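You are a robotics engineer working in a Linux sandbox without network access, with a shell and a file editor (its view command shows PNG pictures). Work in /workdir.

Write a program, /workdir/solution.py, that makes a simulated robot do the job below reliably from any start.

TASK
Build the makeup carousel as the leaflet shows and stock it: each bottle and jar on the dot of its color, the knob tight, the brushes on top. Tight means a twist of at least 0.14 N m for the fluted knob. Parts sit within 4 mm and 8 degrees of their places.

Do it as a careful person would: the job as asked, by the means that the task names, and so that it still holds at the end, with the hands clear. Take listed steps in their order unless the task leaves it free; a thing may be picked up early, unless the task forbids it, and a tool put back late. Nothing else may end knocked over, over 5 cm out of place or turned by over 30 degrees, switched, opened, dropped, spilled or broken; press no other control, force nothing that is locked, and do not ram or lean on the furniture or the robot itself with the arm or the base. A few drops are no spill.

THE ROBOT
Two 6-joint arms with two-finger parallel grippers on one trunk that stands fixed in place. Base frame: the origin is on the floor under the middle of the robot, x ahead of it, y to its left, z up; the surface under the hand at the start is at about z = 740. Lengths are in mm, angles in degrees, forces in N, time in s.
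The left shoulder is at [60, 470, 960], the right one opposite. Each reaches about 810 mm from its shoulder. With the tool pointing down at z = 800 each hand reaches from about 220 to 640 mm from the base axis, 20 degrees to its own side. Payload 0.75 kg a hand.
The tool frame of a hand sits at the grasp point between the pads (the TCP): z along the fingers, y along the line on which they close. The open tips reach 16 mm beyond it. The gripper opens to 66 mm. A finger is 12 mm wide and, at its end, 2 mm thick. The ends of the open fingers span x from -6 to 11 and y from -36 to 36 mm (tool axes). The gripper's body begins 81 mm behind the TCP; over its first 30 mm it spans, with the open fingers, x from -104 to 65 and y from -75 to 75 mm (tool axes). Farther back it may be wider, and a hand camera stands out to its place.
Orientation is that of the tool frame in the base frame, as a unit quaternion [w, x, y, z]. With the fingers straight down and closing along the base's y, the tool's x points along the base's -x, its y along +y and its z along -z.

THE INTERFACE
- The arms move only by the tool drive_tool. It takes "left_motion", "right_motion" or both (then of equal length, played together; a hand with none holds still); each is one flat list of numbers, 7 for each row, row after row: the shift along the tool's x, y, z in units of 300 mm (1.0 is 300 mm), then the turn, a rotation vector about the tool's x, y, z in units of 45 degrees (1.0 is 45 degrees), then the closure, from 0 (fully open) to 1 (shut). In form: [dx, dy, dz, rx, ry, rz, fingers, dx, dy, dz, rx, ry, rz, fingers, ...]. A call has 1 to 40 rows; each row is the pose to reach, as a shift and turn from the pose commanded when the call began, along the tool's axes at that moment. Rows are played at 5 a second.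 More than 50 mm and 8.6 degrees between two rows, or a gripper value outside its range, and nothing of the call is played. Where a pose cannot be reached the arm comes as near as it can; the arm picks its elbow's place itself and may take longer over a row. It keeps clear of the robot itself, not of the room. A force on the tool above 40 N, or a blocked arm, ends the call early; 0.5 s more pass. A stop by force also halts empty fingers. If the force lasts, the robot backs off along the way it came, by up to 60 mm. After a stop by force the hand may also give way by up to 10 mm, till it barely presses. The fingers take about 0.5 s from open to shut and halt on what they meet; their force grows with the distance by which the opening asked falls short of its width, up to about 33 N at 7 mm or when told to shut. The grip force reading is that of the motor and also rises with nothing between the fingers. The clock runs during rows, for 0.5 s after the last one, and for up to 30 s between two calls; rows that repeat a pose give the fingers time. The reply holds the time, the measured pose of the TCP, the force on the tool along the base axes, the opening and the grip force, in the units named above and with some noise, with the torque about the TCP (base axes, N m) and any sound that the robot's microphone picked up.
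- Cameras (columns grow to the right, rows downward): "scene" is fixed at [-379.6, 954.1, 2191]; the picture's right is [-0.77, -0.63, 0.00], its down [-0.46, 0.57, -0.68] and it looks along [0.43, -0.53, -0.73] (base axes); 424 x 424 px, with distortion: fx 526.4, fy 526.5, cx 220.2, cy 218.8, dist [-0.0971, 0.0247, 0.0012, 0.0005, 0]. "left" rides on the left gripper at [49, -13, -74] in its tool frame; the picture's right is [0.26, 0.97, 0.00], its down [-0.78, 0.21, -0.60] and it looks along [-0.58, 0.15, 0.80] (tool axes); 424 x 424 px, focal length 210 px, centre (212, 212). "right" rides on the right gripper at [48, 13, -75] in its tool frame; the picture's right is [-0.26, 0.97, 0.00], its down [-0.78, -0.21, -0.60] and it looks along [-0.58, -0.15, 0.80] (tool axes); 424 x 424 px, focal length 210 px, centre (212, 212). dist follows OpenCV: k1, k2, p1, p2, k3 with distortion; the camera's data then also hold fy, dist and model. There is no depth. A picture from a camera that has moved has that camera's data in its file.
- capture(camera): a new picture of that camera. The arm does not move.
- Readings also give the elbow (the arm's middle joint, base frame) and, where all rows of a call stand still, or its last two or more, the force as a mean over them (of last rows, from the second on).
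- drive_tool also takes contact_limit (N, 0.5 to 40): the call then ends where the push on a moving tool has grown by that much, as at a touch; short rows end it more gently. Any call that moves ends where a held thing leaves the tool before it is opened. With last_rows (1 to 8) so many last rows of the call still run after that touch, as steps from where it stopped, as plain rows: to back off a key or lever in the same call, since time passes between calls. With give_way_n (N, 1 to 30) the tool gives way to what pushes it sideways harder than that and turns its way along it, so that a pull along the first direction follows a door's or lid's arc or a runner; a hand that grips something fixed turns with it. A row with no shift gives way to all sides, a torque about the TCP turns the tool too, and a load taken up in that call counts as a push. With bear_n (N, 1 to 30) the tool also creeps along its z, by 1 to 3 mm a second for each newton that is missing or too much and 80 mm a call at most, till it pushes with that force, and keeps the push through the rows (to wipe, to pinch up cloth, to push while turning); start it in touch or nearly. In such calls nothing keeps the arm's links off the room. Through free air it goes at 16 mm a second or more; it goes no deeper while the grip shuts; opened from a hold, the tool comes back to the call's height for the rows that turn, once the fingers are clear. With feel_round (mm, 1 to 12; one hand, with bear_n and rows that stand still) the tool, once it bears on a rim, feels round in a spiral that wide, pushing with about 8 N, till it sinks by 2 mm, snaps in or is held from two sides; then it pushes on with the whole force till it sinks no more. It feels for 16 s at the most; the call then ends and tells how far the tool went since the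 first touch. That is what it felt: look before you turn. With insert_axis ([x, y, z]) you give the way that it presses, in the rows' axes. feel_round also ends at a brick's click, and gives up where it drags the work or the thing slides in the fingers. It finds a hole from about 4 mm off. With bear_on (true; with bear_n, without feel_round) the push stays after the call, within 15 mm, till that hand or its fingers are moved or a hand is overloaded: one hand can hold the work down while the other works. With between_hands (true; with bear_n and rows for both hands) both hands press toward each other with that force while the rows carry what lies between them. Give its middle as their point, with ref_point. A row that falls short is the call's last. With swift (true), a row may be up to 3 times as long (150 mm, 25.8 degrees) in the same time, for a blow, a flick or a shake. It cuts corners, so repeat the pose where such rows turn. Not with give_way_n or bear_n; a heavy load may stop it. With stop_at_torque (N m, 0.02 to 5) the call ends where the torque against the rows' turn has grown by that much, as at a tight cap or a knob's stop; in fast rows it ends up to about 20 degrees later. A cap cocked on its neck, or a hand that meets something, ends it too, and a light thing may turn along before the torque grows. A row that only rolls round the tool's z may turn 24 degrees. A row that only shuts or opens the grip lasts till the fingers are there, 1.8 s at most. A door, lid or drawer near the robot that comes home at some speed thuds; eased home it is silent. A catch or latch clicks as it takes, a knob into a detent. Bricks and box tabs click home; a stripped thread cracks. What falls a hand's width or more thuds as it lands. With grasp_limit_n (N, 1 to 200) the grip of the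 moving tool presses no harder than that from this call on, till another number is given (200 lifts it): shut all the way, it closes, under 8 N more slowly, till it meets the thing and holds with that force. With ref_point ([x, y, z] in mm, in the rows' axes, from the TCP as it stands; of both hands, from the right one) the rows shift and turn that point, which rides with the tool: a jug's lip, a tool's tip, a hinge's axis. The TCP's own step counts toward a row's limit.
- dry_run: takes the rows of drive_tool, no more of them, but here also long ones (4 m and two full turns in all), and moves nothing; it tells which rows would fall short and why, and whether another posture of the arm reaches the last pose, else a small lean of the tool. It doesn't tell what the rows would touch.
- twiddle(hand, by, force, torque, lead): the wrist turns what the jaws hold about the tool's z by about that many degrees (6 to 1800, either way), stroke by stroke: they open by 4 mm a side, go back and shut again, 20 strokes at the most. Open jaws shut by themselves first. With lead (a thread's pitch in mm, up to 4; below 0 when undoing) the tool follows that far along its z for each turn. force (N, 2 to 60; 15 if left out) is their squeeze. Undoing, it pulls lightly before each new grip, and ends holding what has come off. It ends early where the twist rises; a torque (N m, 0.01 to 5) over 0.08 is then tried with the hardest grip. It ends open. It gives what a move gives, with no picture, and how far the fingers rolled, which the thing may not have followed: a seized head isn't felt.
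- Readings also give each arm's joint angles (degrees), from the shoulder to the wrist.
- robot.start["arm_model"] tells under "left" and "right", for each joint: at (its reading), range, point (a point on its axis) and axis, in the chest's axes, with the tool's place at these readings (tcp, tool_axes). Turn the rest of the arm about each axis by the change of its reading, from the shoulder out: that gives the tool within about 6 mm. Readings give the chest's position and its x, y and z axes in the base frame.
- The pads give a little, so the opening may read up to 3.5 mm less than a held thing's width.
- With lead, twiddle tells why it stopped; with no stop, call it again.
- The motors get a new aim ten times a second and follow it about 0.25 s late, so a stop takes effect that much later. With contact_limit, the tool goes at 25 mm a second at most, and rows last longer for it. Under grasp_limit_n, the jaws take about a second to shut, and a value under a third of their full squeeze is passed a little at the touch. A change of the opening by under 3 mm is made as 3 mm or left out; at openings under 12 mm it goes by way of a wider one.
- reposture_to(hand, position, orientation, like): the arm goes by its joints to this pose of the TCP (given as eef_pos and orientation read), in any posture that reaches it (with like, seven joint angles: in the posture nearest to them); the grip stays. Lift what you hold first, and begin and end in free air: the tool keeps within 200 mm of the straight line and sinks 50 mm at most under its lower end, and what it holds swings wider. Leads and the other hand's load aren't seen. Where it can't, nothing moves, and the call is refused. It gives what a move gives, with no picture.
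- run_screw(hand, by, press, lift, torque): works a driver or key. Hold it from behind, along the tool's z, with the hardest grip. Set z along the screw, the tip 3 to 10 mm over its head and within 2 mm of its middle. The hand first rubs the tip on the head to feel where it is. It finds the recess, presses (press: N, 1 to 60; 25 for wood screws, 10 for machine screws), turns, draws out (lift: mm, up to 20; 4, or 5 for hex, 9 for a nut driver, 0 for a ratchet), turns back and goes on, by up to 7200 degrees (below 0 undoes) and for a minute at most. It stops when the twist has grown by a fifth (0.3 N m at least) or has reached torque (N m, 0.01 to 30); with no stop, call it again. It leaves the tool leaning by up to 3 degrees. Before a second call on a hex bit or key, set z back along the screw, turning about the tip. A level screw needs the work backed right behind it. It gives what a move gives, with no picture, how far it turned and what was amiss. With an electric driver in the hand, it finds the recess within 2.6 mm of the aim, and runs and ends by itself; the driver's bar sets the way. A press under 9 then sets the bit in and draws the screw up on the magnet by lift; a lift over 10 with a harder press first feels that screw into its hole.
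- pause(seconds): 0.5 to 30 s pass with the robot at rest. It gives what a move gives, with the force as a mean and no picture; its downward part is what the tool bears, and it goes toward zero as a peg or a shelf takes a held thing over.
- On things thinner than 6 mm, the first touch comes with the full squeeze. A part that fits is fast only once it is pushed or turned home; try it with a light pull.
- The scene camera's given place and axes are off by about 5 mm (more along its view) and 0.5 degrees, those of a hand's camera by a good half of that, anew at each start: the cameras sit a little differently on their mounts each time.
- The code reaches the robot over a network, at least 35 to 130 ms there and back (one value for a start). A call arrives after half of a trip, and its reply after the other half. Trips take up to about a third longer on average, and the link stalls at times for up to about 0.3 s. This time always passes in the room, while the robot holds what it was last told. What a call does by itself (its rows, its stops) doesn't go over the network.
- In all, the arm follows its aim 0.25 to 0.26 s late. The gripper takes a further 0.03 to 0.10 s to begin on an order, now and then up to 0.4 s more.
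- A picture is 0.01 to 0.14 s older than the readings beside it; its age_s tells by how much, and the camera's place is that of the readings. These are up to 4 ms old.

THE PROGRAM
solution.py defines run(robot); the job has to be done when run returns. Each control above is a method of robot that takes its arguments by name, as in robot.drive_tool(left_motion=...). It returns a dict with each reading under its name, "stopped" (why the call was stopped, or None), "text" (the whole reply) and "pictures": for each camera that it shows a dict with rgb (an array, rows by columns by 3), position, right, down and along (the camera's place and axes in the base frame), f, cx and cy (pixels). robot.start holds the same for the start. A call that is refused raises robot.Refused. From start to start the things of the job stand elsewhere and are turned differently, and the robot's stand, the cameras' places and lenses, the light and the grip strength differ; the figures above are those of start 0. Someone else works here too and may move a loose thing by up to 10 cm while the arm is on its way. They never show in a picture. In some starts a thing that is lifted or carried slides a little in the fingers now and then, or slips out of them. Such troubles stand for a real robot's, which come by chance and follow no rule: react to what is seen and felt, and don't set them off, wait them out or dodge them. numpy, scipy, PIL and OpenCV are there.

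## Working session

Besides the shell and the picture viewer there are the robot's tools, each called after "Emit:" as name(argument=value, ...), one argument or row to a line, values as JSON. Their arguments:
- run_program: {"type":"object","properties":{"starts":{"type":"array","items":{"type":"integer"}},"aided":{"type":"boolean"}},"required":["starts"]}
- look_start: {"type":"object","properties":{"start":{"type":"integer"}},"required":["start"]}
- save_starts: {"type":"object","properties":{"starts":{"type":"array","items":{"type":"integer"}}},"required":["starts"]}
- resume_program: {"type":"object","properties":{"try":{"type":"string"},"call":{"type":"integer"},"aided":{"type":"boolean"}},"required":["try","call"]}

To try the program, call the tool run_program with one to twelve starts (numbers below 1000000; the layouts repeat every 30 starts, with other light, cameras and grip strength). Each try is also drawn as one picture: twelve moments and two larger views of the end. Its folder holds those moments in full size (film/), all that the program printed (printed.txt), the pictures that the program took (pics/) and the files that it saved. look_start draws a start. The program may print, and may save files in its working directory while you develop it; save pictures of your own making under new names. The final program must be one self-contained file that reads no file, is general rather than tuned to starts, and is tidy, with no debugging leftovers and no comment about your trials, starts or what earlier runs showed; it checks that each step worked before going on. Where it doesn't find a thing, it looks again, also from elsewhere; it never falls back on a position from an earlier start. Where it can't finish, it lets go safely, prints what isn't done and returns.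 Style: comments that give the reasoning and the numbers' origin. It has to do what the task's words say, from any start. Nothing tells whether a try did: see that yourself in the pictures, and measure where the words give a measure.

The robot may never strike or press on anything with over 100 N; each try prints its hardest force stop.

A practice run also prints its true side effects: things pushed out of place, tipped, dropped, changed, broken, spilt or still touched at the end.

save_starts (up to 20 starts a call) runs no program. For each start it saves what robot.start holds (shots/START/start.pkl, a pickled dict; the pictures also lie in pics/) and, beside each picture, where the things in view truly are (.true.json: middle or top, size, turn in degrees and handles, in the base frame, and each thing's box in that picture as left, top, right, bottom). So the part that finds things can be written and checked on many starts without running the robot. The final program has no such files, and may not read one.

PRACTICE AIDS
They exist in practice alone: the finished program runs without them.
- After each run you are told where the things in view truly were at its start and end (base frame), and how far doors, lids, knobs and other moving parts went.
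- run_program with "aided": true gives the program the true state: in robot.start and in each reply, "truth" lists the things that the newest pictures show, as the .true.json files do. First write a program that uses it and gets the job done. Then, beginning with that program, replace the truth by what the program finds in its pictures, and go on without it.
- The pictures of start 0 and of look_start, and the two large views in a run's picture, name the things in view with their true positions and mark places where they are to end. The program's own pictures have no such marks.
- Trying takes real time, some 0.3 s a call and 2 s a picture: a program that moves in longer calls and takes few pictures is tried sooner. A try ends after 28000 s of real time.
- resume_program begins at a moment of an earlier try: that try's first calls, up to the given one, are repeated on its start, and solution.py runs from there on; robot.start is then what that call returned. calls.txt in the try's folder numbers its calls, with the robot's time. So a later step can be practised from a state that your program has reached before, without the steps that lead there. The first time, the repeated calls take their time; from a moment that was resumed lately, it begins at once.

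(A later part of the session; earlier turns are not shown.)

```bash
cd /workdir; cat src/d_view.py src/e_kin.py src/f_cal.py
```

```text
# ------------------------------------------------------------------------------ pictures

FAINTEST_EDGE = 4.0   # grey levels a pixel: about twice what the grain makes
EDGE_NOISE = 0.8      # px; neighbouring points err together, so more than one point's scatter

# Each paint's log(R/G), log(B/G) and log brightness, less those of the table top, which takes
# out a camera's cast and exposure.
GREY = np.array([0.09, 0.11])
PAINTS = {"table": (0, 0, -0.05), "white": (0.09, 0.11, 0.1), "steel": (0.09, 0.12, 0.1), "black": (0.09, 0.08, -1.2),
          "gold": (0.29, -0.33, -0.1), "pink": (0.37, 0.16, 0), "rack": (0.17, 0.14, -0.2),
          "red": (0.95, 0.12, -0.6), "purple": (0.37, 0.68, -0.45), "yellow": (0.21, -0.6, -0.4),
          "teal": (-0.52, 0.04, -0.55), "blue": (-0.25, 0.41, -0.15), "tan": (0.27, -0.145, -0.1),
          "brown": (0.43, -0.23, -0.7), "bristle": (0.38, -0.08, -0.4)}

# A fitted pose, its inverse covariance, the share of the visible outline that lies on edges,
# and the share of the outline that is visible.
Fit = collections.namedtuple("Fit", "T info match visible")


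def tint(rgb):
    logs = np.log(np.asarray(rgb, np.float32) + 4)
    return np.stack([logs[..., 0] - logs[..., 1], logs[..., 2] - logs[..., 1], logs.mean(-1)], -1)


def likeness(tints, paint):
    """From 0 to 1, how well tints (relative to the table's) go with a paint."""
    if paint == "ground":   # the table, or the robot's black plate behind it
        return np.maximum(likeness(tints, "table"), 0.6 * likeness(tints, "black"))
    ideal = np.array(PAINTS[paint], np.float32)
    off = tints - ideal
    if paint == "black":
        return np.clip((-0.5 - tints[..., 2]) / 0.4, 0, 1) * (np.abs(off[..., :2]).max(-1) < 0.25)
    # Gloss, shade and blur change a paint's saturation and brightness much more than its hue.
    depth = norm(ideal[:2] - GREY)
    x, y = unit(ideal[:2] - GREY) if depth > 0.05 else (1, 0)
    miss = (((off[..., 0] * x + off[..., 1] * y) / (0.04 + 0.45 * depth ** 1.5)) ** 2
            + ((off[..., 1] * x - off[..., 0] * y) / (0.04 + 0.07 * depth)) ** 2 + (off[..., 2] / 0.6) ** 2)
    return 1 / (1 + (miss / 2) ** 2)


class Picture:
    """One picture of a hand camera, with the arm's calibration and its joint readings then."""

    def __init__(self, data, calibration, q):
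        self.data, self.calibration, self.q = data, calibration, q
        self.rgb = np.asarray(data["rgb"], np.float32)
        self.focal = data["f"]
        # The given centre counts from the picture's corner, arrays from the first pixel's middle.
        self.centre = np.array([data["cx"], data["cy"]]) - 0.5
        self.smooth = cv2.GaussianBlur(self.rgb, (0, 0), 0.6)
        self.soft = cv2.GaussianBlur(self.rgb, (0, 0), 1.0)
        self.open = np.ones(self.rgb.shape[:2], bool)

    @property
    def camera(self):
        return self.calibration.tool(self.q) @ self.calibration.mount()

    def slopes(self):
        return np.stack([cv2.Sobel(self.soft, -1, 1, 0), cv2.Sobel(self.soft, -1, 0, 1)], -1) / 8

    def tints(self):
        tints = tint(self.soft)
        red, blue = tints[..., 0], tints[..., 1]
        green = self.open & (np.abs(red + blue + 0.25) < 0.12) & (np.abs(red - blue - 0.08) < 0.32)
        tints -= np.median(tints[green], 0) if green.sum() > 500 else np.float32((-0.04, -0.2, 4.85))
        # An overexposed pixel has lost the camera's cast along with its colour.
        tints[(self.soft.min(-1) > 215) & (self.soft.max(-1) > 243)] = PAINTS["white"]
        return tints

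    def cover_fingers(self, gap):
        covered = np.zeros(self.open.shape, np.uint8)
        covered[-40:] = 1   # the gripper's rail
        for corners in fingers(gap):
            pixels = self.project(carry(inverse(self.calibration.mount()), corners))
            cv2.fillConvexPoly(covered, cv2.convexHull(np.rint(pixels).astype(np.int32)), 1)
        self.open = cv2.dilate(covered, np.ones((5, 5), np.uint8)) == 0

    def project(self, points):
        return points[..., :2] / np.maximum(points[..., 2:], 1.0) * self.focal + self.centre

    def rays(self, pixels):
        flat = (np.asarray(pixels, float) - self.centre) / self.focal
        return np.concatenate([flat, np.ones_like(flat[..., :1])], -1)

    def shows(self, pixels):
        i = np.rint(pixels).astype(int)
        size = np.array(self.open.shape[::-1])
        inside = ((i >= 3) & (i < size - 3)).all(-1)
        i = np.clip(i, 0, size - 1)
        return inside & self.open[i[..., 1], i[..., 0]]

    def sample(self, pixels, layer=None):
        pixels = pixels.astype(np.float32)
        return cv2.remap(self.smooth if layer is None else layer, pixels[..., 0], pixels[..., 1],
                         cv2.INTER_CUBIC, borderMode=cv2.BORDER_REPLICATE)

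    def outline(self, marks, T):
        """Pixels and inward normals of edge points of a part at T (in the camera's frame)."""
        points = carry(T, marks[:, :3])
        pixels = self.project(points)
        run = self.project(points + marks[:, 3:6] @ T[:3, :3].T) - pixels
        return pixels, unit(run)[:, ::-1] * (1, -1), np.linalg.norm(run, axis=1) * points[:, 2] / self.focal

    def visible(self, shape, T, others=(), most=4000):
        """Which of a shape's edge points this picture shows; others are (shape, pose) in the way."""
        eye = inverse(T)[:3, 3]
        marks = shape.edges(eye)
        marks = marks[::1 + len(marks) // most]
        pixels, _, length = self.outline(marks, T)
        seen = self.shows(pixels) & (length > 0.12) & (carry(T, marks[:, :3])[:, 2] > 15)
        for other, where in [(shape, T), *others]:
            i = np.flatnonzero(seen)
            back = inverse(where)
            seen[i] = ~other.hides(carry(back @ T, marks[i, :3]), back[:3, 3])
        return marks, seen

    def edge_strength(self, pixels, normals, cues, steps):
        """Colour slope across each edge at the given steps along its normal."""
        along = normals[:, ::-1] * (1, -1)
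        grid = pixels[:, None] + np.r_[steps[0] - 0.5, steps, steps[-1] + 0.5][:, None] * normals[:, None]
        colour = sum(self.sample(grid + k * along[:, None]) for k in (-1, 0, 1)) / 3
        slope = colour[:, 2:] - colour[:, :-2]
        agrees = (slope * cues[:, None]).sum(-1) >= 0
        return np.linalg.norm(slope, axis=-1) * agrees

    def nearest_edges(self, pixels, normals, cues, reach):
        """How far along each normal the likeliest edge lies, and its strength (0 for none)."""
        steps = np.arange(-np.ceil(reach) - 0.5, np.ceil(reach) + 0.6, 0.5)
        s = self.edge_strength(pixels, normals, cues, steps)
        before, here, after = s[:, :-2], s[:, 1:-1], s[:, 2:]
        peak = (here >= before) & (here > after) & (here > FAINTEST_EDGE)
        merit = peak * np.sqrt(here) * np.exp(-0.5 * (steps[1:-1] / (0.6 * reach)) ** 2)
        row, k = np.arange(len(s)), merit.argmax(1)
        a, b, c = before[row, k], here[row, k], after[row, k]
        fine = np.clip(0.25 * (a - c) / np.minimum(a - 2 * b + c, -1e-6), -0.25, 0.25)
        return steps[1:-1][k] + fine, b * peak[row, k]

    def fit(self, shape, T, prior, others=(), reaches=(4, 3, 2.5, 2, 1.5, 1.5), start=None):
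        """Slides a shape onto the picture's edges; prior is the firmness of the expected pose T."""
        expected, T = T, T if start is None else start
        for i, reach in enumerate(reaches):
            if i % 3 == 0:
                marks, seen = self.visible(shape, T, others)
                marks = marks[seen]
            if len(marks) < 12:
                return Fit(T, np.zeros((6, 6)), 0.0, 0.0)
            pixels, normals, _ = self.outline(marks, T)
            gaps, strength = self.nearest_edges(pixels, normals, marks[:, 6:], reach)
            points = carry(T, marks[:, :3])
            pull = np.c_[normals, -(normals * points[:, :2]).sum(1) / points[:, 2]] * self.focal / points[:, 2:]
            pull = pull @ T[:3, :3]
            J = np.c_[pull, np.radians(np.cross(marks[:, :3], pull))]
            step, back = np.zeros(6), offset(T, expected)
            for _ in range(3):
                miss = gaps - J @ step
                weight = np.minimum(strength / 15, 1) / (1 + (miss * 4 / reach) ** 2) / EDGE_NOISE ** 2
                info = J.T @ (J * weight[:, None])
                step = np.linalg.solve(info + prior, J.T @ (weight * gaps) + prior @ back)
            T = T @ nudge(step)
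        return Fit(T, info, float(np.mean((strength > 0) & (np.abs(miss) < 0.9))), len(marks) / len(seen))

    def search(self, shape, guesses, span, others=()):
        """Slides each guess by up to span pixels onto the most edges. Returns (score, pose) of each."""
        results = []
        for T in guesses:
            marks, seen = self.visible(shape, T, others, most=400)
            marks = marks[seen]
            if len(marks) < 12:
                results.append((0.0, T))
                continue
            pixels, normals, _ = self.outline(marks, T)
            grid = np.rint(pixels).astype(int)[:, :, None] + np.arange(-span, span + 1)
            grid = np.clip(grid, 0, len(self.rgb) - 1)
            slope = np.einsum("nvuck,nk->nvuc", self.slopes[grid[:, 1, :, None], grid[:, 0, None, :]], normals)
            agrees = np.einsum("nvuc,nc->nvu", slope, marks[:, 6:]) >= 0
            score = (np.minimum(np.linalg.norm(slope, axis=-1), 12) * agrees).mean(0)
            v, u = np.unravel_index(score.argmax(), score.shape)
            results.append((score.max(), self.slid(T, pixels.mean(0), (u - span, v - span))))
        return results

    def slid(self, T, pixel, by):
        """The pose T, swung about the camera so that its picture moves by so many pixels."""
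        swing = np.cross(unit(self.rays(pixel)), unit(self.rays(np.add(pixel, by))))
        return nudge(np.r_[0, 0, 0, np.degrees(swing)]) @ T

# ---------------------------------------------------------------------------- kinematics

# Link sizes as robot.start["arm_model"] gives them. Joints are counted as on the right arm;
# the left one's waist and rolls run the other way.
SHOULDER = {"left": np.array([60.0, 470.0, 960.0]), "right": np.array([60.0, -470.0, 960.0])}
MIRROR = {"left": -1, "right": 1}
UPPER_ARM, FOREARM, HAND = np.array([59.55, 0.0, 300.0]), 300.0, 199.8
CRANK = np.degrees(np.arctan2(UPPER_ARM[0], UPPER_ARM[2]))
POINTING_DOWN = np.diag([-1.0, 1.0, -1.0])


def chain(side, q):
    """The tool's pose for six joint angles, and a point and the axis of each joint."""
    waist = turn(2, q[0])
    upper = waist @ turn(1, q[1])
    fore = upper @ turn(1, q[2])
    rolled = fore @ turn(2, q[3])
    R = rolled @ turn(1, q[4]) @ turn(2, q[5])
    shoulder = SHOULDER[side]
    elbow = shoulder + upper @ UPPER_ARM
    wrist = elbow + fore[:, 2] * FOREARM
    return (pose(wrist + R[:, 2] * HAND, R), np.array([shoulder, shoulder, elbow, wrist, wrist, wrist]),
            np.array([UP, waist[:, 1], waist[:, 1], fore[:, 2], rolled[:, 1], R[:, 2]]))


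def jacobian(side, q):
    """Shift and turn of the tool, in its own axes, for a degree of each joint."""
    T, points, axes = chain(side, q)
    R = T[:3, :3]
    return np.hstack([np.radians(np.cross(axes, T[:3, 3] - points)) @ R, axes @ R]).T


def solve_joints(side, T):
    """Joint angles (elbow up, wrist bent forward) for a tool pose, or None beyond the reach."""
    wrist = T[:3, 3] - T[:3, 2] * HAND - SHOULDER[side]
    upper = norm(UPPER_ARM)
    cosine = (wrist @ wrist - upper ** 2 - FOREARM ** 2) / (2 * upper * FOREARM)
    if abs(cosine) > 1:
        return None
    bend = np.arccos(cosine)
    rise = np.arctan2(norm(wrist[:2]), wrist[2]) - np.arctan2(FOREARM * np.sin(bend), upper + FOREARM * cosine)
    q = [heading(wrist), np.degrees(rise) - CRANK, np.degrees(bend) + CRANK]
    M = (turn(2, q[0]) @ turn(1, q[1] + q[2])).T @ T[:3, :3]
    return np.array(q + [heading(M[:2, 2]), lean_of(M), heading((-M[2, 0], M[2, 1]))])


def strain(q):
    """How awkward a posture is: 0 well inside the joints' ranges, infinite outside them."""
    if q is None:
        return np.inf
    # The limits keep some degrees for corrections, and keep off the straight elbow and wrist.
    room = np.minimum(q - (-100, -95, 27, -100, 12, -160), (130, 68.5, 165, 100, 120, 160) - q)
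    return np.inf if room.min() < 0 else float((np.clip(1 - room / (10, 10, 30, 60, 26, 30), 0, 1) ** 2).sum())


def read_joints(side, reply):
    """Joint angles from a reply: those given to 0.1 degrees, sharpened by the tool's pose."""
    s = MIRROR[side]
    q = np.array(reply[side + "_joint angles"])[[0, 1, 3, 4, 5, 6]] * (s, 1, 1, s, 1, s)
    w, x, y, z = reply[side + "_orientation"]
    T = pose(reply[side + "_eef_pos"], Rotation.from_quat([x, y, z, w]).as_matrix())
    weight = 1 / np.array([0.1, 0.1, 0.1, 0.06, 0.06, 0.06])
    A = np.vstack([jacobian(side, q) * weight[:, None], np.eye(6) / 0.04])
    b = np.r_[offset(chain(side, q)[0], T) * weight, np.zeros(6)]
    return q + np.linalg.lstsq(A, b, rcond=None)[0]


def gravity_load(side, q, mass=0.0):
    """Rough torque (N m) of the links' weight, and of a held mass (kg), on each joint."""
    T, points, axes = chain(side, q)
    weights = [(1, 0.8, 0.35 * points[1] + 0.65 * points[2]), (2, 0.75, (points[2] + points[3]) / 2),
               (5, 0.8, carry(T, (-10, 0, -110))), (5, mass, T[:3, 3])]
    torque = np.zeros(6)
    for last, kilos, centre in weights:
        arm = centre - points[:last + 1]
        torque[:last + 1] += kilos * 9.81e-3 * (arm[:, 0] * axes[:last + 1, 1] - arm[:, 1] * axes[:last + 1, 0])
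    return torque


def camera_mount(side):
    """A hand camera's nominal pose in the tool's frame."""
    s = MIRROR[side]
    along, right = unit((-0.5765, -0.1526 * s, 0.8027)), unit((-0.2555 * s, 0.9668, 0))
    right = unit(right - along * (right @ along))
    return pose((48.22, 12.78 * s, -74.5), np.stack([right, np.cross(along, right), along], 1))


# --------------------------------------------------------------------------- calibration

class Calibration:
    """How an arm truly lies, given its readings.

    The values are six joint offsets, six flex rates (degrees per N m of weight) and the camera's
    displacement on its mount. Their spreads follow from the stated errors: some degrees at the
    fingertips, and a good half of 5 mm and 0.5 degrees for the mount.
    """
    SPREAD = np.array([1.5, 0.7, 1.0, 3.0, 1.5, 1.5, 1e-3, 0.04, 0.2, 0.3, 0.3, 1e-3, 4, 3, 5, 0.3, 0.3, 0.3])

    def __init__(self, side):
        self.side = side
        self.values = np.zeros(18)

    def true_joints(self, q, mass=0.0):
        return q + self.values[:6] + self.values[6:12] * gravity_load(self.side, q, mass)

    def tool(self, q, mass=0.0):
        return chain(self.side, self.true_joints(q, mass))[0]

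    def mount(self):
        return nudge(self.values[12:]) @ camera_mount(self.side)

    def reading_for(self, T, mass=0.0):
        """The joint readings at which the tool truly lies at T, or None."""
        q = solve_joints(self.side, T)
        if q is None:
            return None
        rough = q - self.values[:6]
        return rough - self.values[6:12] * gravity_load(self.side, rough, mass)

    def sensitivity(self, q):
        """The camera's nudge, in the tool's frame, for a unit of each value."""
        J = jacobian(self.side, self.true_joints(q))
        return np.hstack([J, J * gravity_load(self.side, q), np.eye(6)])


# What a camera saw: the arm's calibration and joint readings, a key for the part (None for the
# arm's own fingers), and the part's fit in the camera's frame.
Sighting = collections.namedtuple("Sighting", "calibration q key fit")
ON_TABLE = (300, 300, 0.4, 0.2, 0.2, 60)   # spreads of a part that stands on the table


def adjust(sightings, places):
    """Solves for the arms' calibrations and the places of the parts (a dict of poses) together."""
    owners = list(dict.fromkeys(s.calibration for s in sightings))
    column = {c: 18 * i for i, c in enumerate(owners)}
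    column.update({key: 18 * len(owners) + 6 * i for i, key in enumerate(places)})
    size = 18 * len(owners) + 6 * len(places)
    level = {key: upright(*T[:2, 3], T[2, 3], yaw_of(T)) for key, T in places.items()}
    for tolerance in (1e3, 100, 30, 10, 10):
        H, g, misses = np.zeros((size, size)), np.zeros(size), []
        for c in owners:
            i = slice(column[c], column[c] + 18)
            H[i, i], g[i] = np.diag(c.SPREAD ** -2.0), -c.values / c.SPREAD ** 2
        for key, T in places.items():
            i = slice(column[key], column[key] + 6)
            H[i, i] = firmness(ON_TABLE)
            g[i] = H[i, i] @ offset(T, level[key])
        for c, q, key, fit in sightings:
            J = np.zeros((6, size))
            in_tool = np.eye(4) if key is None else inverse(c.tool(q)) @ places[key]
            if key is None:
                J[:, column[c] + 12:column[c] + 18] = -np.eye(6)
            else:
                J[:, column[c]:column[c] + 18] = -transfer(inverse(in_tool)) @ c.sensitivity(q)
                J[:, column[key]:column[key] + 6] = np.eye(6)
            # Even a perfect fit leaves the readings' noise, about 0.3 mm and 0.08 degrees, and
            # blur falsifies a part's size, and with it its distance and lean, a little.
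            noise = np.linalg.inv(firmness((0.3, 0.3, 0.3, 0.08, 0.08, 0.08), inverse(fit.T)))
            if key is not None:
                ray = np.r_[0.015 * inverse(fit.T)[:3, 3], 0, 0, 0]
                noise += np.outer(ray, ray) + np.diag([0, 0, 0, 0.3, 0.3, 0])
            info = np.linalg.solve(np.eye(6) + fit.info @ noise, fit.info)
            miss = offset(inverse(c.mount()) @ in_tool, fit.T)
            misses.append(miss @ info @ miss)
            info = info / (1 + misses[-1] / tolerance)
            H += J.T @ info @ J
            g += J.T @ info @ miss
        step = np.linalg.solve(H, g)
        for c in owners:
            c.values += step[column[c]:column[c] + 18]
        for key in places:
            places[key] = places[key] @ nudge(step[column[key]:column[key] + 6])
    return np.array(misses)
```

```bash
cd /workdir; cat src/g_arm.py src/h_find.py
```

```text
# -------------------------------------------------------------------------------- motion

OPEN = 66.0
PAD = np.array([1.5, 0.0, 8.0])   # the middle of the pads, in the tool's frame
STIFFNESS = np.array([0.75, 4.6, 4.0, 1.4, 0.65, 0.18])   # N m for a degree between aim and reading
# Friction: by how many degrees each joint's aim leads its reading at rest (row 0), while it
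# moves up (row 1) and while it moves down (row -1), and how much a short move of it scatters.
LEAD = np.array([[0, -0.15, 0, 0, 0, 0], [0.1, 0.3, 0.45, 0.35, 0.22, 0.2], [-0.1, -1.4, -0.45, -0.35, -0.22, -0.2]])
SCATTER = np.array([0.06, 0.15, 0.15, 0.2, 0.13, 0.15])


class Trouble(Exception):
    """A step did not work; the message says how."""


class Arm:
    """One arm. It takes true poses, and makes up for its readings' errors and its friction."""

    def __init__(self, robot, side):
        self.robot, self.side = robot, side
        self.calibration = Calibration(side)
        self.closure = 0.0
        self.held = None
        self.note(robot.start)
        self.aim = self.q.copy()
        self.bias = np.zeros(6)   # what the last moves needed on top of LEAD

    def note(self, reply):
        self.reply = reply
        self.q = read_joints(self.side, reply)
        self.gap = reply[self.side + "_finger_gap"]

    @property
    def T(self):
        return self.calibration.tool(self.q)

    def balls(self, q, gap):
        """Balls that fill the hand and the forearm."""
        T, joints, _ = chain(self.side, self.calibration.true_joints(q))
        hand = hand_balls(self.side, round(gap))
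        forearm = np.c_[np.linspace(joints[3], joints[2], 8), np.full(8, 40)]
        return np.vstack([np.c_[carry(T, hand[:, :3]), hand[:, 3]], forearm])

    def reading_for(self, T):
        q = self.calibration.reading_for(T)
        if q is None:
            raise Trouble("the %s arm cannot reach there" % self.side)
        return q

    def lead(self, q, ways):
        sag = gravity_load(self.side, q, self.held.kind.mass) - gravity_load(self.side, q) if self.held else 0
        return LEAD[ways, np.arange(6)] + self.bias - sag / STIFFNESS

    def play(self, aims, **options):
        """Plays joint aims as rows. Returns False if the robot ended the call early."""
        steps = [self.aim]
        for aim in aims:
            d = offset(chain(self.side, steps[-1])[0], chain(self.side, aim)[0])
            n = 1 + int(max(norm(d[:3]) / 40, norm(d[3:]) / 7.5))   # within the limits for a row
            steps += list(np.linspace(steps[-1], aim, n + 1)[1:])
        # Twenty rows turn by less than half a circle, so their rotation vectors stay unambiguous.
        for first in range(1, len(steps), 20):
            start, batch = chain(self.side, self.aim)[0], steps[first:first + 20]
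            rows = [np.r_[offset(start, chain(self.side, aim)[0]) / np.repeat((300, 45), 3), self.closure]
                    for aim in batch]
            self.note(self.robot.drive_tool(**{self.side + "_motion": np.ravel(rows).tolist()}, **options))
            if self.reply["stopped"] or "out of reach" in self.reply["text"]:
                self.take_aim()
                return False
            self.aim = batch[-1]
        return True

    def take_aim(self):
        """Rows count from the commanded pose. Where a call has left that unknown, this sets it."""
        self.aim = self.q.copy()
        reading = [self.reply[self.side + name] for name in ("_eef_pos", "_orientation", "_joint angles")]
        with contextlib.suppress(self.robot.Refused):
            self.note(self.robot.reposture_to(hand=self.side, **dict(zip(("position", "orientation", "like"), reading))))

    @property
    def grips(self):
        # The pads give by up to 3.5 mm, and by 1.3 mm on the thin dividers.
        return self.held is not None and self.gap > max(self.held.kind.grip.width - 5, 1.2)

    def track(self, readings, free=True):
        """Leads the joints through a list of readings. In free air, it learns from how they follow."""
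        aims, before, ways, runs = [], self.q, np.zeros(6, int), np.zeros(6)
        for q in readings:
            step = np.where(np.abs(q - before) > 0.03, q - before, 0)
            runs = np.where(step * ways < 0, 0, runs) + np.abs(step)
            ways = np.where(step != 0, np.sign(step).astype(int), ways)
            before = before + step
            aims.append(q + self.lead(q, ways))
        finished = self.play(aims + aims[-1:])
        if self.held and not self.grips:
            raise Trouble("the %s slipped out of the fingers" % self.held.name)
        if not finished:
            raise Trouble("the %s arm was stopped" % self.side)
        if free:
            self.bias += 0.5 * np.clip(readings[-1] - self.q, -1, 1) * (ways != 0)

    def straight(self, A, B, step):
        """Readings along the straight way between two poses, with a gentle start and end."""
        d = offset(A, B)
        n = 2 + int(1.5 * max(norm(d[:3]) / step, norm(d[3:]) / 7))
        return [self.reading_for(A @ nudge(d * share)) for share in eased(n)]

    def line(self, T, step=25, free=True):
        self.track(self.straight(self.T, T, step), free)

    def settle(self, T, point, spreads, tries=8):
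        """Corrects until a point that rides with the tool is where it would be with the tool at T,
        to within spreads (shifts and turns in the base's axes). Returns the miss in their units."""
        frame = pose(point, T[:3, :3].T)
        for attempt in range(tries + 1):
            miss = offset(self.T @ frame, T @ frame) / spreads
            if norm(miss) < 1 or attempt == tries:
                return norm(miss)
            J = transfer(inverse(frame)) @ jacobian(self.side, self.q) / np.array(spreads)[:, None]
            # Each joint that moves adds its scatter, so as few as possible are to move.
            offers = []
            for chosen in itertools.product((0, 1), repeat=6):
                A = J * chosen
                step = np.linalg.solve(A.T @ A + np.eye(6) / 4, A.T @ miss)
                offers.append((norm(miss - A @ step) ** 2 + norm(A * SCATTER) ** 2, step))
            self.track([self.q + min(offers[1:], key=lambda offer: offer[0])[1]])

    def open_to(self, gap):
        if abs(self.closure - (1 - min(gap, OPEN) / OPEN)) > 0.01:
            self.closure = 1 - min(gap, OPEN) / OPEN
            self.play([self.aim] * 2)

    def look(self):
        picture = Picture(self.robot.capture(camera=self.side)["pictures"][self.side], self.calibration, self.q)
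        picture.cover_fingers(self.gap)
        return picture


def eased(n):
    return (1 - np.cos(np.pi * np.arange(1, n + 1) / n)) / 2


def swing(a, b):
    """Readings between two postures, by the joints."""
    n = 2 + int(1.5 * np.max(np.abs(b - a) / (4, 4, 5, 7, 7, 7)))
    return [a + (b - a) * share for share in eased(n)]


# ------------------------------------------------------------------------ finding things

# Where the pads go on a part, how wide it is there, and the turns at which they lie flat on it
# (a period as for parts). The fingertips reach 9 mm lower than these points.
Grip = collections.namedtuple("Grip", "points width period")


class Kind:
    """A sort of part. It looks the same after a turn by its period; 0 means that it is round.
    Its mass (kg) matters only where it makes the arm sag."""

    def __init__(self, name, shape, radius, height, period=0, grip=None, mass=0.05, proxy=None):
        self.name, self.shape, self.radius, self.height, self.period = name, shape, radius, height, period
        self.grip, self.mass = grip, mass
        self.proxy = proxy or shape   # what its colours are looked for with
        self.doubt = 12 if proxy else 4   # px by which the colours alone may misplace it

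    def balls(self):
        """Points all over it, as balls without a radius."""
        points = self.shape.edges(np.array([1e4, 0, 0]))[:, :3]
        low = points * (1, 1, 0)
        points = np.vstack([points, low, low * 0.5])
        _, first = np.unique(np.rint(points / (4 + self.radius / 7)), axis=0, return_index=True)
        return np.c_[points[first], np.zeros(len(first))]

    @functools.cache
    def pattern(self, slant):
        """Points on the part and on the table round it, with their paints and weights, for an eye
        that lies toward +x, slant degrees from straight above. They hold for any turn of the part."""
        R = turn(1, slant)
        middle = UP * self.height / 2
        eye = middle + R[:, 2] * 420
        half = 1.25 * np.hypot(self.radius, self.height / 2 * R[0, 2]) + 8
        u, v = np.meshgrid(*[np.linspace(-half, half, 41)] * 2)
        rays = middle + np.outer(u, R[:, 0]) + np.outer(v, R[:, 1]) - eye
        ground = eye - rays * (eye[2] / rays[:, 2:])
        names = np.array([str(paint) for paint, _, _ in self.proxy.solids] + ["ground"])
        casts = [self.proxy.cast(ground @ turn(2, yaw), eye @ turn(2, yaw)) for yaw in (0, 30, 60, 90)]
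        seen = np.array([names[which] for which, _ in casts])
        paints = np.where((seen == seen[0]).all(0), seen[0], "None")
        away = cv2.distanceTransform((seen == "ground").all(0).reshape(u.shape).astype(np.uint8), cv2.DIST_L2, 3)
        away = away.ravel() * half / 20
        paints[(paints == "ground") & ((away < 3) | (away > 8 + half / 20))] = "None"
        points = ground + casts[0][1][:, None] * (eye - ground)
        groups = {p: np.flatnonzero(paints == p) for p in sorted(set(paints) - {"None"})}
        shares = {p: np.sqrt(len(i)) for p, i in groups.items() if p != "ground"}
        shares["ground"] = 0.4 * sum(shares.values())
        pattern = []
        for paint, i in groups.items():
            share = shares[paint] / sum(shares.values())
            i = i[np.random.RandomState(0).permutation(len(i))[:int(4 + 60 * share)]]
            pattern.append((paint, points[i], share))
        return pattern

    def colour_score(self, picture, spots, thinning=1):
        """For each spot on the table: how much the picture looks as if the part stood there
        (0 to 1), and how much that view counts."""
        camera = picture.camera
        back = inverse(camera)
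        feet = np.c_[spots, np.full(len(spots), TABLE_Z)]
        to_eye = camera[:3, 3] - feet - UP * self.height / 2
        distance = np.linalg.norm(to_eye, axis=1)
        slants = 10 * np.rint(np.degrees(np.arccos(to_eye[:, 2] / distance)) / 10).astype(int)
        middles = carry(back, feet + UP * self.height / 2)
        in_view = (middles[:, 2] > 30) & (np.abs(middles[:, :2]).max(1) < middles[:, 2] + self.radius)
        score, cover = np.zeros((2, len(spots)))
        for slant in np.unique(slants[in_view & (slants <= 60)]):
            i = np.flatnonzero(in_view & (slants == slant))
            toward = unit(to_eye[i] * (1, 1, 0))
            axes = np.stack([toward, np.cross(UP, toward), toward * 0 + UP], 1) @ camera[:3, :3]
            for paint, points, share in self.pattern(int(slant)):
                pixels = picture.project(carry(back, feet[i])[:, None] + points[::thinning] @ axes)
                shown = picture.shows(pixels)
                u, v = np.moveaxis(np.rint(pixels).astype(int) * shown[..., None], -1, 0)
                # A geometric mean over the paints, so that each of them has to be there.
                alike = ((likeness(picture.tints[v, u], paint) * shown).sum(1) + 0.03) / (shown.sum(1) + 0.1)
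                score[i] += share * np.log(np.maximum(alike, 0.01))
                cover[i] += share * shown.mean(1)
        return np.exp(score) * (cover > 0), np.clip(2 * cover - 1, 0, 1) * np.minimum(350 / distance, 1.5) ** 2

    def likely_spots(self, pictures, taken=(), count=1):
        """The spots on the table, clear of the (spot, radius) that are taken, where the pictures
        together best show the part: (score, spot)."""
        def agreement(spots, thinning):
            scores, weights = np.moveaxis([self.colour_score(p, spots, thinning) for p in pictures], 1, 0)
            return (scores * weights).sum(0) / (weights.sum(0) + 0.03 * len(pictures))

        def grid(middle, half, step):
            x, y = np.meshgrid(*(m + np.arange(-(h // step), h // step + 1) * step for m, h in zip(middle, half)))
            return np.c_[x.ravel(), y.ravel()]

        step = 4 + self.radius // 4
        spots = grid((455, 0), (305, 700), step)   # all that the arms reach of the table
        for at, radius in taken:
            spots = spots[np.linalg.norm(spots - at, axis=1) > self.radius + radius - 6]
        rough, found = agreement(spots, 4), []
        for _ in range(count):
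            spot = spots[rough.argmax()]
            rough[np.linalg.norm(spots - spot, axis=1) < 2 * self.radius] = -1
            near = grid(spot, (step, step), step / 5)
            scores = agreement(near, 1)
            found.append((scores.max(), near[scores.argmax()]))
        return found


def rack_proxy():
    s = Shape()
    s.solid("pink", prism(polygon(40), 30, 80))
    s.solid(None, prism(rectangle(104, 116), 0, 20))
    return s


FOOT = Kind("foot", foot_shape(), 75, 52, 0, Grip([(0, 0, 32)], 16, 0), 0.75)
RING = Kind("glide ring", ring_shape(), 28, 12, 0, Grip([(0, 0, 10.5)], 56, 0))
TURNTABLE = Kind("turntable", turntable_shape(), 113, 38, 360, Grip([(0, 0, 22)], 24, 90), 0.35)
JARS = [Kind(p + " jar", jar_shape(p), 20.4, 40, 0, Grip([(0, 0, 32)], 40.8, 0)) for p in ("yellow", "teal")]
LACQUERS = [Kind(p + " lacquer", lacquer_shape(p), 15, 74, 0, Grip([(0, 0, 58)], 16.2, 0)) for p in ("purple", "red")]
PERFUME = Kind("perfume", bottle_shape("blue", 46, 24, 55, "gold", 79), 26, 79, 180, Grip([(0, 0, 67)], 19, 0))
FOUNDATIONS = [Kind(p + " foundation", bottle_shape(p, 27.6, 27.6, 59.4, "black", 83), 20, 83, 90,
                    Grip([(0, 0, 71)], 19, 0)) for p in ("tan", "brown")]
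COLUMN = Kind("column", column_shape(), 24, 122, 90, Grip([(0, 0, 88)], 46, 90), 0.1)
DIVIDER = Kind("divider", add_divider(Shape()), 44, 100, 360, Grip([(-20, 0, 88)], 4, 180))
DECK = Kind("deck", deck_shape(), 70, 20, 90, Grip([(*at, 17.5) for at in CUPS], 30, 0), 0.12)
KNOB = Kind("knob", knob_shape(), 14.8, 36.7, 0, Grip([(0, 0, 29)], 29.6, 0))
BRUSH = Kind("brush", brush_shape(), 17.4, 71, 0, Grip([(0, 0, 61)], 34.8, 0))
RACK = Kind("rack", rack_shape(RACK_SLOTS), 70, 104, 180, proxy=rack_proxy())
EMPTY_RACK = Kind("rack", rack_shape(), 78, 20, 180)
# In the order of the search: a thing that has the colours of another comes after it.
KIT = [TURNTABLE, FOOT, DECK, RACK, PERFUME, *LACQUERS, *JARS, *FOUNDATIONS, *[BRUSH] * 4, RING, COLUMN, KNOB]


# ----------------------------------------------------------------------------- the survey

LANDMARKS = [FOOT, TURNTABLE, DECK, PERFUME, *LACQUERS, FOUNDATIONS[0]]   # none is like anything else


def finger_sighting(pictures, gap):
    """Where the camera sits on its mount. The fingers are all that stays sharp in a mean picture."""
    first = pictures[0]
    mean = Picture(dict(first.data, rgb=np.mean([p.rgb for p in pictures], 0)), first.calibration, first.q)
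    fit = mean.fit(fingers_shape(gap), inverse(camera_mount(first.calibration.side)),
                   firmness(Calibration.SPREAD[12:]), reaches=(24, 16, 10, 6, 4, 3, 2, 1.5, 1.5))
    if fit.match < 0.7:
        raise Trouble("a hand camera does not show its fingers where they should be")
    return Sighting(first.calibration, first.q, None, fit)


def colour_sightings(pictures):
    """Rough bearings of the landmarks, picture by picture, for a first calibration."""
    sightings, places = [], {}
    for kind in LANDMARKS:
        found = [(*kind.likely_spots([p])[0], p) for p in pictures]
        scores, spots = np.array([f[0] for f in found]), np.array([f[1] for f in found])
        # Uncalibrated views of one thing lie up to some 60 mm apart.
        friends = (np.linalg.norm(spots[:, None] - spots, axis=2) < 60) & (scores > 0.5)
        group = np.flatnonzero(friends[(friends @ scores ** 4).argmax()])
        if len(group) < 2:
            continue
        places[kind] = upright(*spots[group].mean(0), TABLE_Z)
        for i in group:
            p = found[i][2]
            T = inverse(p.camera) @ upright(*spots[i], TABLE_Z)
            ray = unit(inverse(T)[:3, 3])
            info = np.zeros((6, 6))
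            info[:3, :3] = (np.eye(3) - 0.99 * np.outer(ray, ray)) / 4.0 ** 2
            sightings.append(Sighting(p.calibration, p.q, kind, Fit(T, info, 1.0, 1.0)))
    return sightings, places
```

```bash
cd /workdir; cat src/i_world.py src/j_plan.py
```

```text
# ------------------------------------------------------------------------- the world model

class Thing:
    """A part and where it is: on the table, on another thing, or in a hand (its parent)."""

    def __init__(self, kind, T, parent=None):
        self.kind, self.name = kind, kind.name
        self.put(T, parent)

    def put(self, T, parent=None):
        self.parent = parent
        self.local = T if parent is None else inverse(parent.T) @ T

    @property
    def T(self):
        return self.local if self.parent is None else self.parent.T @ self.local

    @property
    def spot(self):
        return self.T[:2, 3]

    @property
    def ball(self):
        """The middle and the radius of a ball that holds it."""
        return carry(self.T, UP * self.kind.height / 2), np.hypot(self.kind.radius, self.kind.height / 2)


class Seat(collections.namedtuple("Seat", "host local period entry guide", defaults=(0, 0.0, None))):
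    """A place where a part is to go: its pose on a host (None for the table), after what turn the
    part fits again (0: any), how far above the seat it first touches, and the thing to aim by."""

    @property
    def T(self):
        return self.local if self.host is None else self.host.T @ self.local

    def turned(self, degrees):
        return self._replace(local=self.local @ upright(0, 0, 0, degrees))


class Table:
    """Where the table top is bare, as two pictures at least show, and where something tall stands."""
    CELL = 5.0
    CORNER = np.array([100.0, -850.0])

    def __init__(self, pictures, things):
        cells = np.moveaxis(np.mgrid[:170, :340], 0, -1) * self.CELL + self.CORNER
        votes = np.zeros(cells.shape[:2], int)
        for p in pictures:
            points = carry(inverse(p.camera), np.insert(cells, 2, TABLE_Z, axis=-1))
            pixels = p.project(points)
            shown = p.shows(pixels) & (points[..., 2] > 50)
            u, v = np.moveaxis(np.rint(pixels).astype(int) * shown[..., None], -1, 0)
            votes += shown & (likeness(p.tints[v, u], "table") > 0.5)
        known = np.any([np.linalg.norm(cells - t.spot, axis=-1) < t.kind.radius + 12 for t in things], 0)
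        speck = np.ones((3, 3), np.uint8)
        other = cv2.morphologyEx((~known & (votes < 2)).astype(np.uint8), cv2.MORPH_OPEN, speck)
        # Toward the robot the table just ends. Elsewhere the leaflet or a wall stands in the way.
        tall = (~known & (votes < 1) & ((cells[..., 0] > 480) | (cells[..., 1] < -560))).astype(np.uint8)
        tall = cv2.morphologyEx(tall, cv2.MORPH_OPEN, np.ones((7, 7), np.uint8))
        self.bare, self.open = (cv2.distanceTransform(1 - m, cv2.DIST_L2, 5) * self.CELL for m in (other, tall))

    def read(self, layer, points):
        i = np.clip(np.rint((points[..., :2] - self.CORNER) / self.CELL).astype(int), 0, np.array(layer.shape) - 1)
        return layer[i[..., 0], i[..., 1]]

    def room(self, spots):
        """How far the table reaches round each spot."""
        return self.read(self.bare, spots)

    def distance(self, points):
        """How far points are from the leaflet (270 high), the walls and the robot's own stand."""
        x, y, z = points.T
        standing = np.where(y < -560, self.read(self.open, points), np.maximum(self.read(self.open, points), z - 1020))
        plate = np.maximum(x - 172, z - 835)
        bases = np.maximum(np.hypot(x - 60, np.abs(y) - 470) - 80, z - 1020)
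        return np.minimum.reduce([standing, plate, bases])


class World:
    """All that is known of the things on the table."""

    def __init__(self):
        self.things = []
        self.table = None

    def loose(self):
        return [t for t in self.things if t.parent is None]

    def clearance(self, balls, apart=(), enough=30.0):
        """The least distance between balls and anything but the table top and the things apart."""
        least = min(enough, (self.table.distance(balls[:, :3]) - balls[:, 3]).min())
        for thing in self.things:
            if thing not in apart:
                middle, radius = thing.ball
                near = balls[np.linalg.norm(balls[:, :3] - middle, axis=1) - balls[:, 3] < radius + least]
                if len(near):
                    gaps = thing.kind.shape.distance(carry(inverse(thing.T), near[:, :3])) - near[:, 3]
                    least = min(least, gaps.min())
        return least

    def one(self, kind):
        return self.all(kind)[0]

    def all(self, kind):
        return [t for t in self.things if t.kind is kind]

    def in_the_way(self, thing, camera):
        """The shapes, with their poses in the camera's frame, that may hide some of a thing."""
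        def cone(t):
            middle, radius = t.ball
            ray = middle - camera[:3, 3]
            return unit(ray), np.arcsin(min(1.0, radius / norm(ray)))

        (way, width), back = cone(thing), inverse(camera)
        return [(t.kind.shape, back @ t.T) for t in self.things if t is not thing
                and np.arccos(np.clip(cone(t)[0] @ way, -1, 1)) < cone(t)[1] + width]

    def best_views(self, thing, pictures):
        weights = [thing.kind.colour_score(p, thing.spot[None], 2)[1][0] for p in pictures]
        return [pictures[i] for i in np.argsort(weights)[::-1] if weights[i] > 0.1]

    def find_turn(self, thing, pictures):
        """Turns a thing so that its edges best agree with the pictures."""
        if thing.kind.period and pictures:
            step = min(6, 300 / thing.kind.radius)
            poses = [upright(*thing.T[:3, 3], yaw) for yaw in np.arange(0, thing.kind.period, step)]
            results = [p.search(thing.kind.shape, inverse(p.camera) @ poses, thing.kind.doubt) for p in pictures]
            thing.put(poses[np.sum([[score for score, _ in r] for r in results], 0).argmax()])

    def sight(self, thing, picture, span, spreads=(6, 6, 6, 2, 2, 5)):
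        """Fits a thing to a picture, up to span pixels from where it is expected."""
        shape, others = thing.kind.shape, self.in_the_way(thing, picture.camera)
        expected = inverse(picture.camera) @ thing.T
        (_, start), = picture.search(shape, [expected], span, others)
        return picture.fit(shape, expected, firmness(spreads), others, start=start)

    def locate(self, thing, pictures):
        """Puts a thing where the pictures show one standing on the table. Returns whether they do."""
        kind, before, offers = thing.kind, thing.T, []
        taken = [(t.spot, t.kind.radius) for t in self.things if t is not thing and t.T[2, 3] < TABLE_Z + 30]
        spots = kind.likely_spots(pictures, taken, count=5)
        for score, spot in spots:
            if score > max(0.25, 0.6 * spots[0][0]):
                thing.put(upright(*spot, TABLE_Z))
                views = self.best_views(thing, pictures)[:3]
                self.find_turn(thing, views[:2])
                matches = [self.sight(thing, p, kind.doubt).match for p in views]
                offers.append((score * np.mean(matches or [0]) ** 2, thing.T))
        merit, T = max(offers, key=lambda offer: offer[0], default=(0, None))
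        thing.put(T if merit > 0.2 else before)
        return merit > 0.2

    def search(self, kinds, pictures):
        """Adds a thing of each kind that the pictures show. Returns the kinds that they don't."""
        missing = []
        for kind in kinds:
            thing = Thing(kind, np.eye(4))
            if self.locate(thing, pictures):
                self.things.append(thing)
            else:
                missing.append(kind)
        return missing

    def dot_colours(self, pictures):
        """The tint of the dot in each of the turntable's pockets."""
        turntable, tints = self.one(TURNTABLE), []
        for at, _ in POCKETS:
            points, seen = np.c_[polygon(6, at), np.full(24, FLOOR + 0.5)], []
            for p in pictures:
                T = inverse(p.camera) @ turntable.T
                pixels = p.project(carry(T, points))
                shown = p.shows(pixels) & (carry(T, points)[:, 2] > 30)
                for shape, where in [(TURNTABLE.shape, T), *self.in_the_way(turntable, p.camera)]:
                    shown &= shape.cast(carry(inverse(where) @ T, points), inverse(where)[:3, 3], -0.4)[0] < 0
                u, v = np.rint(pixels[shown]).astype(int).T
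                seen += list(p.tints[v, u])
            tints.append(np.median(seen, 0) if seen else None)
        return tints

    def refine(self, pictures, own_fingers):
        """Fits the calibrations and the places of the things to the edges in all pictures."""
        views = {t: self.best_views(t, pictures) for t in self.things}
        for rough in (True, False):
            sightings = [Sighting(p.calibration, p.q, t, self.sight(t, p, t.kind.doubt if rough else 1))
                         for t in views for p in views[t]]
            places = {t: t.T for t in self.things}
            misses = adjust(own_fingers + [s for s in sightings if s.fit.match > 0.55], places)
            for thing, T in places.items():
                thing.put(upright(*T[:2, 3], TABLE_Z, yaw_of(T)))
        return misses

    def unpack_rack(self):
        """From now on, the dividers are things of their own."""
        rack = self.one(RACK)
        rack.kind = EMPTY_RACK
        self.things += [Thing(DIVIDER, rack.T @ slot, rack) for slot in RACK_SLOTS]


# ------------------------------------------------------------------------------- planning

TRAVEL_Z = TABLE_Z + 145   # over the tallest loose thing, wherever someone may have put it
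BRACE_GAP = 18
TILTS = (0, 10, 20, 28, 36, 44, 51, -12, -24)

# A way to move a thing: the arm, the tool's pose in the thing's frame, and how far the fingers
# open to take it.
Plan = collections.namedtuple("Plan", "cost arm grasp opening")


def leaning(position, yaw, tilt):
    """A tool that points down, and tilt degrees toward yaw. Its camera is on the opposite side."""
    return pose(position, turn(2, yaw) @ turn(1, -tilt) @ POINTING_DOWN)


def turns(period):
    return range(0, 360, period or 15)


def moved_balls(T, balls):
    return np.c_[carry(T, balls[:, :3]), balls[:, 3]]


def raised(T, by):
    return shifted(T, UP * by)


def within_reach(side, T):
    """The pose T, drawn toward the shoulder as far as the arm needs."""
    wrist = T[:3, 3] - T[:3, 2] * HAND - SHOULDER[side]
    excess = norm(wrist[:2]) - np.sqrt(max(590 ** 2 - wrist[2] ** 2, 0))
    return shifted(T, -max(excess, 0) * unit(wrist * (1, 1, 0)))


class Planner:
    """Chooses grasps and ways that the arms can reach and that touch nothing."""

    def __init__(self, world, arms):
        self.world, self.arms = world, arms

    def clearance(self, arm, q, gap, apart=(), load=None):
        """The room round an arm in a posture, and round its load (kind, pose in the tool's frame).
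        apart lists the things and arms that don't count."""
        balls = arm.balls(q, gap)
        # The fingertips may come close to the table top; the rest of the hand may not.
        body = balls[balls[:, 3] > 0]
        least = min((body[:, 2] - body[:, 3]).min() - TABLE_Z, balls[:, 2].min() - TABLE_Z + 10)
        if load:
            balls = np.vstack([balls, moved_balls(arm.calibration.tool(q) @ load[1], load[0].balls)])
        for other in self.arms:
            if other is not arm and other not in apart:
                theirs = other.balls(other.q, other.gap)
                apart_by = np.linalg.norm(balls[:, None, :3] - theirs[:, :3], axis=-1) - balls[:, 3:] - theirs[:, 3]
                least = min(least, apart_by.min() - 10)
        return min(least, self.world.clearance(balls, apart))

    def posture_cost(self, arm, T, lift):
        """How awkward it is for an arm to come straight down to T from lift mm above."""
        return sum(strain(arm.calibration.reading_for(raised(T, by))) for by in (0, lift))

    def crowding(self, arm, T, gap, apart):
        """How close the hand comes to other things on its way down to T, as a cost."""
        room = min(self.clearance(arm, arm.reading_for(raised(T, by)), gap, [*apart, *self.arms]) for by in (3, 22, 45))
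        return np.inf if room < 2.5 else 3 * max(0, 1 - room / 14) ** 2

    def lift_over(self, seat):
        return max(TRAVEL_Z - seat.T[2, 3], seat.entry + 20)

    def plan(self, thing, seat, lift=None, tilts=TILTS):
        """The cheapest way to take a thing to a seat, or None. With lift, it only rises so far."""
        grip, options = thing.kind.grip, []
        opening = min(OPEN, grip.width + (13 if thing.kind is DIVIDER else 22))
        known = {}

        def cached(function, arm, T, *more):
            key = (function, arm, *np.round(T[:3].ravel(), 2), more[0])
            if key not in known:
                known[key] = function(arm, T, *more)
            return known[key]

        for arm, point, yaw, tilt in itertools.product(self.arms, grip.points, turns(grip.period), tilts):
            # At the very end of the reach, the fingers' last millimetres have to do.
            grasp = leaning(point, yaw, tilt) @ pose(-PAD - UP * 4 * (tilt > 45))
            T = thing.T @ grasp
            # A tool that leans backward hides the seat from its camera.
            cost = (tilt / (40 if tilt > 0 else 18)) ** 2
            cost += self.posture_cost(arm, T, lift or max(TRAVEL_Z - thing.T[2, 3], 25))
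            if cost < np.inf:
                for end in (seat.turned(by).T @ grasp for by in turns(seat.period)):
                    total = cost + 1.5 * cached(self.posture_cost, arm, end, lift or self.lift_over(seat))
                    if total < np.inf:
                        options.append((Plan(total, arm, grasp, opening), T, end))
        best = None
        for plan, T, end in sorted(options, key=lambda option: option[0].cost):
            if best and plan.cost >= best.cost:
                break
            cost = plan.cost + cached(self.crowding, plan.arm, T, opening, [thing])
            if cost < (best.cost if best else np.inf):
                cost += cached(self.crowding, plan.arm, end, grip.width + 9, [thing])
                if cost < (best.cost if best else np.inf):
                    best = plan._replace(cost=cost)
        return best

    def best_turn(self, arm, seat, lift=None):
        """The seat, turned so that the arm best brings what it holds there."""
        thing, offers = arm.held, []
        for by in turns(seat.period):
            turned = seat.turned(by)
            T = turned.T @ inverse(thing.local)
            cost = 1.5 * self.posture_cost(arm, T, lift or self.lift_over(seat))
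            if cost < np.inf:
                offers.append((cost + self.crowding(arm, T, thing.kind.grip.width + 9, [thing]), turned))
        cost, turned = min(offers, key=lambda offer: offer[0], default=(np.inf, None))
        if cost == np.inf:
            raise Trouble("the %s cannot be set down the way it lies in the fingers" % thing.name)
        return turned

    def brace(self, arm):
        """How an arm can pinch the outer end of a divider, clear of a hand that turns the knob:
        the cost, the divider and the tool's pose in its frame."""
        def profile(balls):
            return np.c_[np.linalg.norm(balls[:, :2], axis=1), balls[:, 2]]

        on_knob = raised(self.world.one(DECK).T, DECK_FLOOR + 29) @ leaning((0, 0, 0), 0, 0) @ pose(-PAD)
        swept, offers = hand_balls(arm.side, 40), []
        for divider, tilt in itertools.product(self.world.all(DIVIDER), range(10, 55, 5)):
            grasp = leaning((36, 0, 42), 0, -tilt) @ pose(-PAD)
            postures = [arm.calibration.reading_for(divider.T @ grasp @ pose((0, 0, -back))) for back in (0, 35, 70)]
            cost = sum(strain(q) for q in postures)
            if cost < np.inf:
                room = min(self.clearance(arm, q, BRACE_GAP, [divider, *self.arms]) for q in postures)
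                balls = moved_balls(inverse(on_knob), arm.balls(postures[0], BRACE_GAP))
                spare = np.linalg.norm(profile(balls)[:, None] - profile(swept), axis=-1) - balls[:, 3:] - swept[:, 3]
                if room > 3 and spare.min() > 8:
                    offers.append((cost + 10 / room + 30 / spare.min(), divider, grasp))
        if not offers:
            raise Trouble("the %s hand cannot hold the carousel" % arm.side)
        return min(offers, key=lambda offer: offer[0])

    def route(self, arm, goal):
        """Readings that take an arm, with what it holds, up, over everything and down to a pose."""
        load = arm.held and (arm.held.kind, arm.held.local)
        lowest = hand_balls(arm.side, round(arm.gap))
        lowest = np.vstack([lowest, moved_balls(load[1], load[0].balls)]) if load else lowest

        def room(q):
            return self.clearance(arm, q, arm.gap, [arm.held], load)

        def over(T, height):
            balls = moved_balls(T, lowest)
            return within_reach(arm.side, raised(T, max(0, height - (balls[:, 2] - balls[:, 3]).min())))

        offers = []
        for height in TRAVEL_Z + np.array([0, 30, 60, 95, 130]):
            a, b = over(arm.T, height), over(goal, height)
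            across = swing(arm.reading_for(a), arm.reading_for(b))
            readings = across
            if norm(offset(arm.T, a)) > 4:
                readings = arm.straight(arm.T, a, 30) + readings
            if norm(offset(b, goal)) > 0.1:
                readings = readings + arm.straight(b, goal, 30)
            between = [(p + q) / 2 for p, q in zip(across, across[1:])]
            offers.append((min(room(q) for q in across + between), readings))
            if offers[-1][0] > 14:
                break
        least, readings = max(offers, key=lambda offer: offer[0])
        if least < 4:
            raise Trouble("no free way for the %s arm" % arm.side)
        return readings

    def free_spots(self, thing, keep_clear=()):
        """Spots on the bare table, each with the room between the thing there and anything else.
        keep_clear lists further (spot, radius)."""
        spots = np.mgrid[220:660:15.0, -640:640:15.0].reshape(2, -1).T
        others = [(t.spot, t.kind.radius) for t in self.world.loose() if t is not thing]
        room = np.min([np.linalg.norm(spots - at, axis=1) - radius for at, radius in [*others, *keep_clear]], 0)
        room = np.minimum(room, self.world.table.room(spots) + 15) - thing.kind.radius
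        return spots[room > 28], room[room > 28]

    def parking(self, thing, keep_clear, mover, taker):
        """Seats on the table, the best first, that one arm reaches and another reaches with ease."""
        spots, room = self.free_spots(thing, keep_clear)
        costs = np.maximum(0, 1 - room / 70) * 3 + np.linalg.norm(spots - thing.spot, axis=1) / 400
        for arm, far in ((mover, 620), (taker, 530)):
            reach = np.linalg.norm(spots - SHOULDER[arm.side][:2], axis=1)
            costs += (np.maximum(0, reach - far) ** 2 + np.maximum(0, 280 - reach) ** 2) / 45 ** 2
        seats = []
        for spot in spots[np.argsort(costs)]:
            if all(norm(spot - seat.T[:2, 3]) > 40 for seat in seats) and len(seats) < 10:
                seats.append(Seat(None, upright(*spot, TABLE_Z)))
        return seats

    def site(self):
        """Where to build: a spot that both arms reach well and that few things have to leave.
        Returns it, the discs that are to stay clear, and the things that stand in them."""
        foot, offers = self.world.one(FOOT), []
        for spot in [foot.spot, *np.mgrid[310:480:10.0, -160:100:10.0].reshape(2, -1).T]:
            left, right = (norm(spot - SHOULDER[side][:2]) for side in ("left", "right"))
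            # The right arm sets most parts and needs to point straight down over the middle.
            cost = (max(0, right - 520) / 22) ** 2 + (max(0, left - 580) / 35) ** 2
            if spot[0] < 310 or right > 545 or cost > 25 or self.world.table.room(spot) < FOOT.radius - 5:
                continue
            lane = np.linspace(foot.spot, spot, 12)
            blockers = []
            for t in self.world.loose():
                beside_lane = np.linalg.norm(lane - t.spot, axis=1).min() - t.kind.radius - FOOT.radius
                beside_rim = norm(spot - t.spot) - t.kind.radius - TURNTABLE.radius
                # The ring and the turntable are gone by the time the carousel is wide. The knob
                # and the brushes are taken from beside it when it is tall.
                needed = -np.inf if t.kind in (RING, TURNTABLE) else 45 if t.kind in (KNOB, BRUSH) else 22
                if t is not foot and (beside_lane < 8 + t.kind.height / 8 or beside_rim < needed):
                    blockers.append(t)
                    cost += {EMPTY_RACK: np.inf, TURNTABLE: 6, DECK: 3}.get(t.kind, 1)
            discs = [(at, FOOT.radius) for at in lane] + [(spot, TURNTABLE.radius + 25)]
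            offers.append((cost + norm(spot - foot.spot) / 300, spot, discs, blockers))
        cost, *choice = min(offers, key=lambda offer: offer[0], default=(np.inf,))
        if cost == np.inf:
            raise Trouble("no room for the carousel within reach of both arms")
        return choice
```

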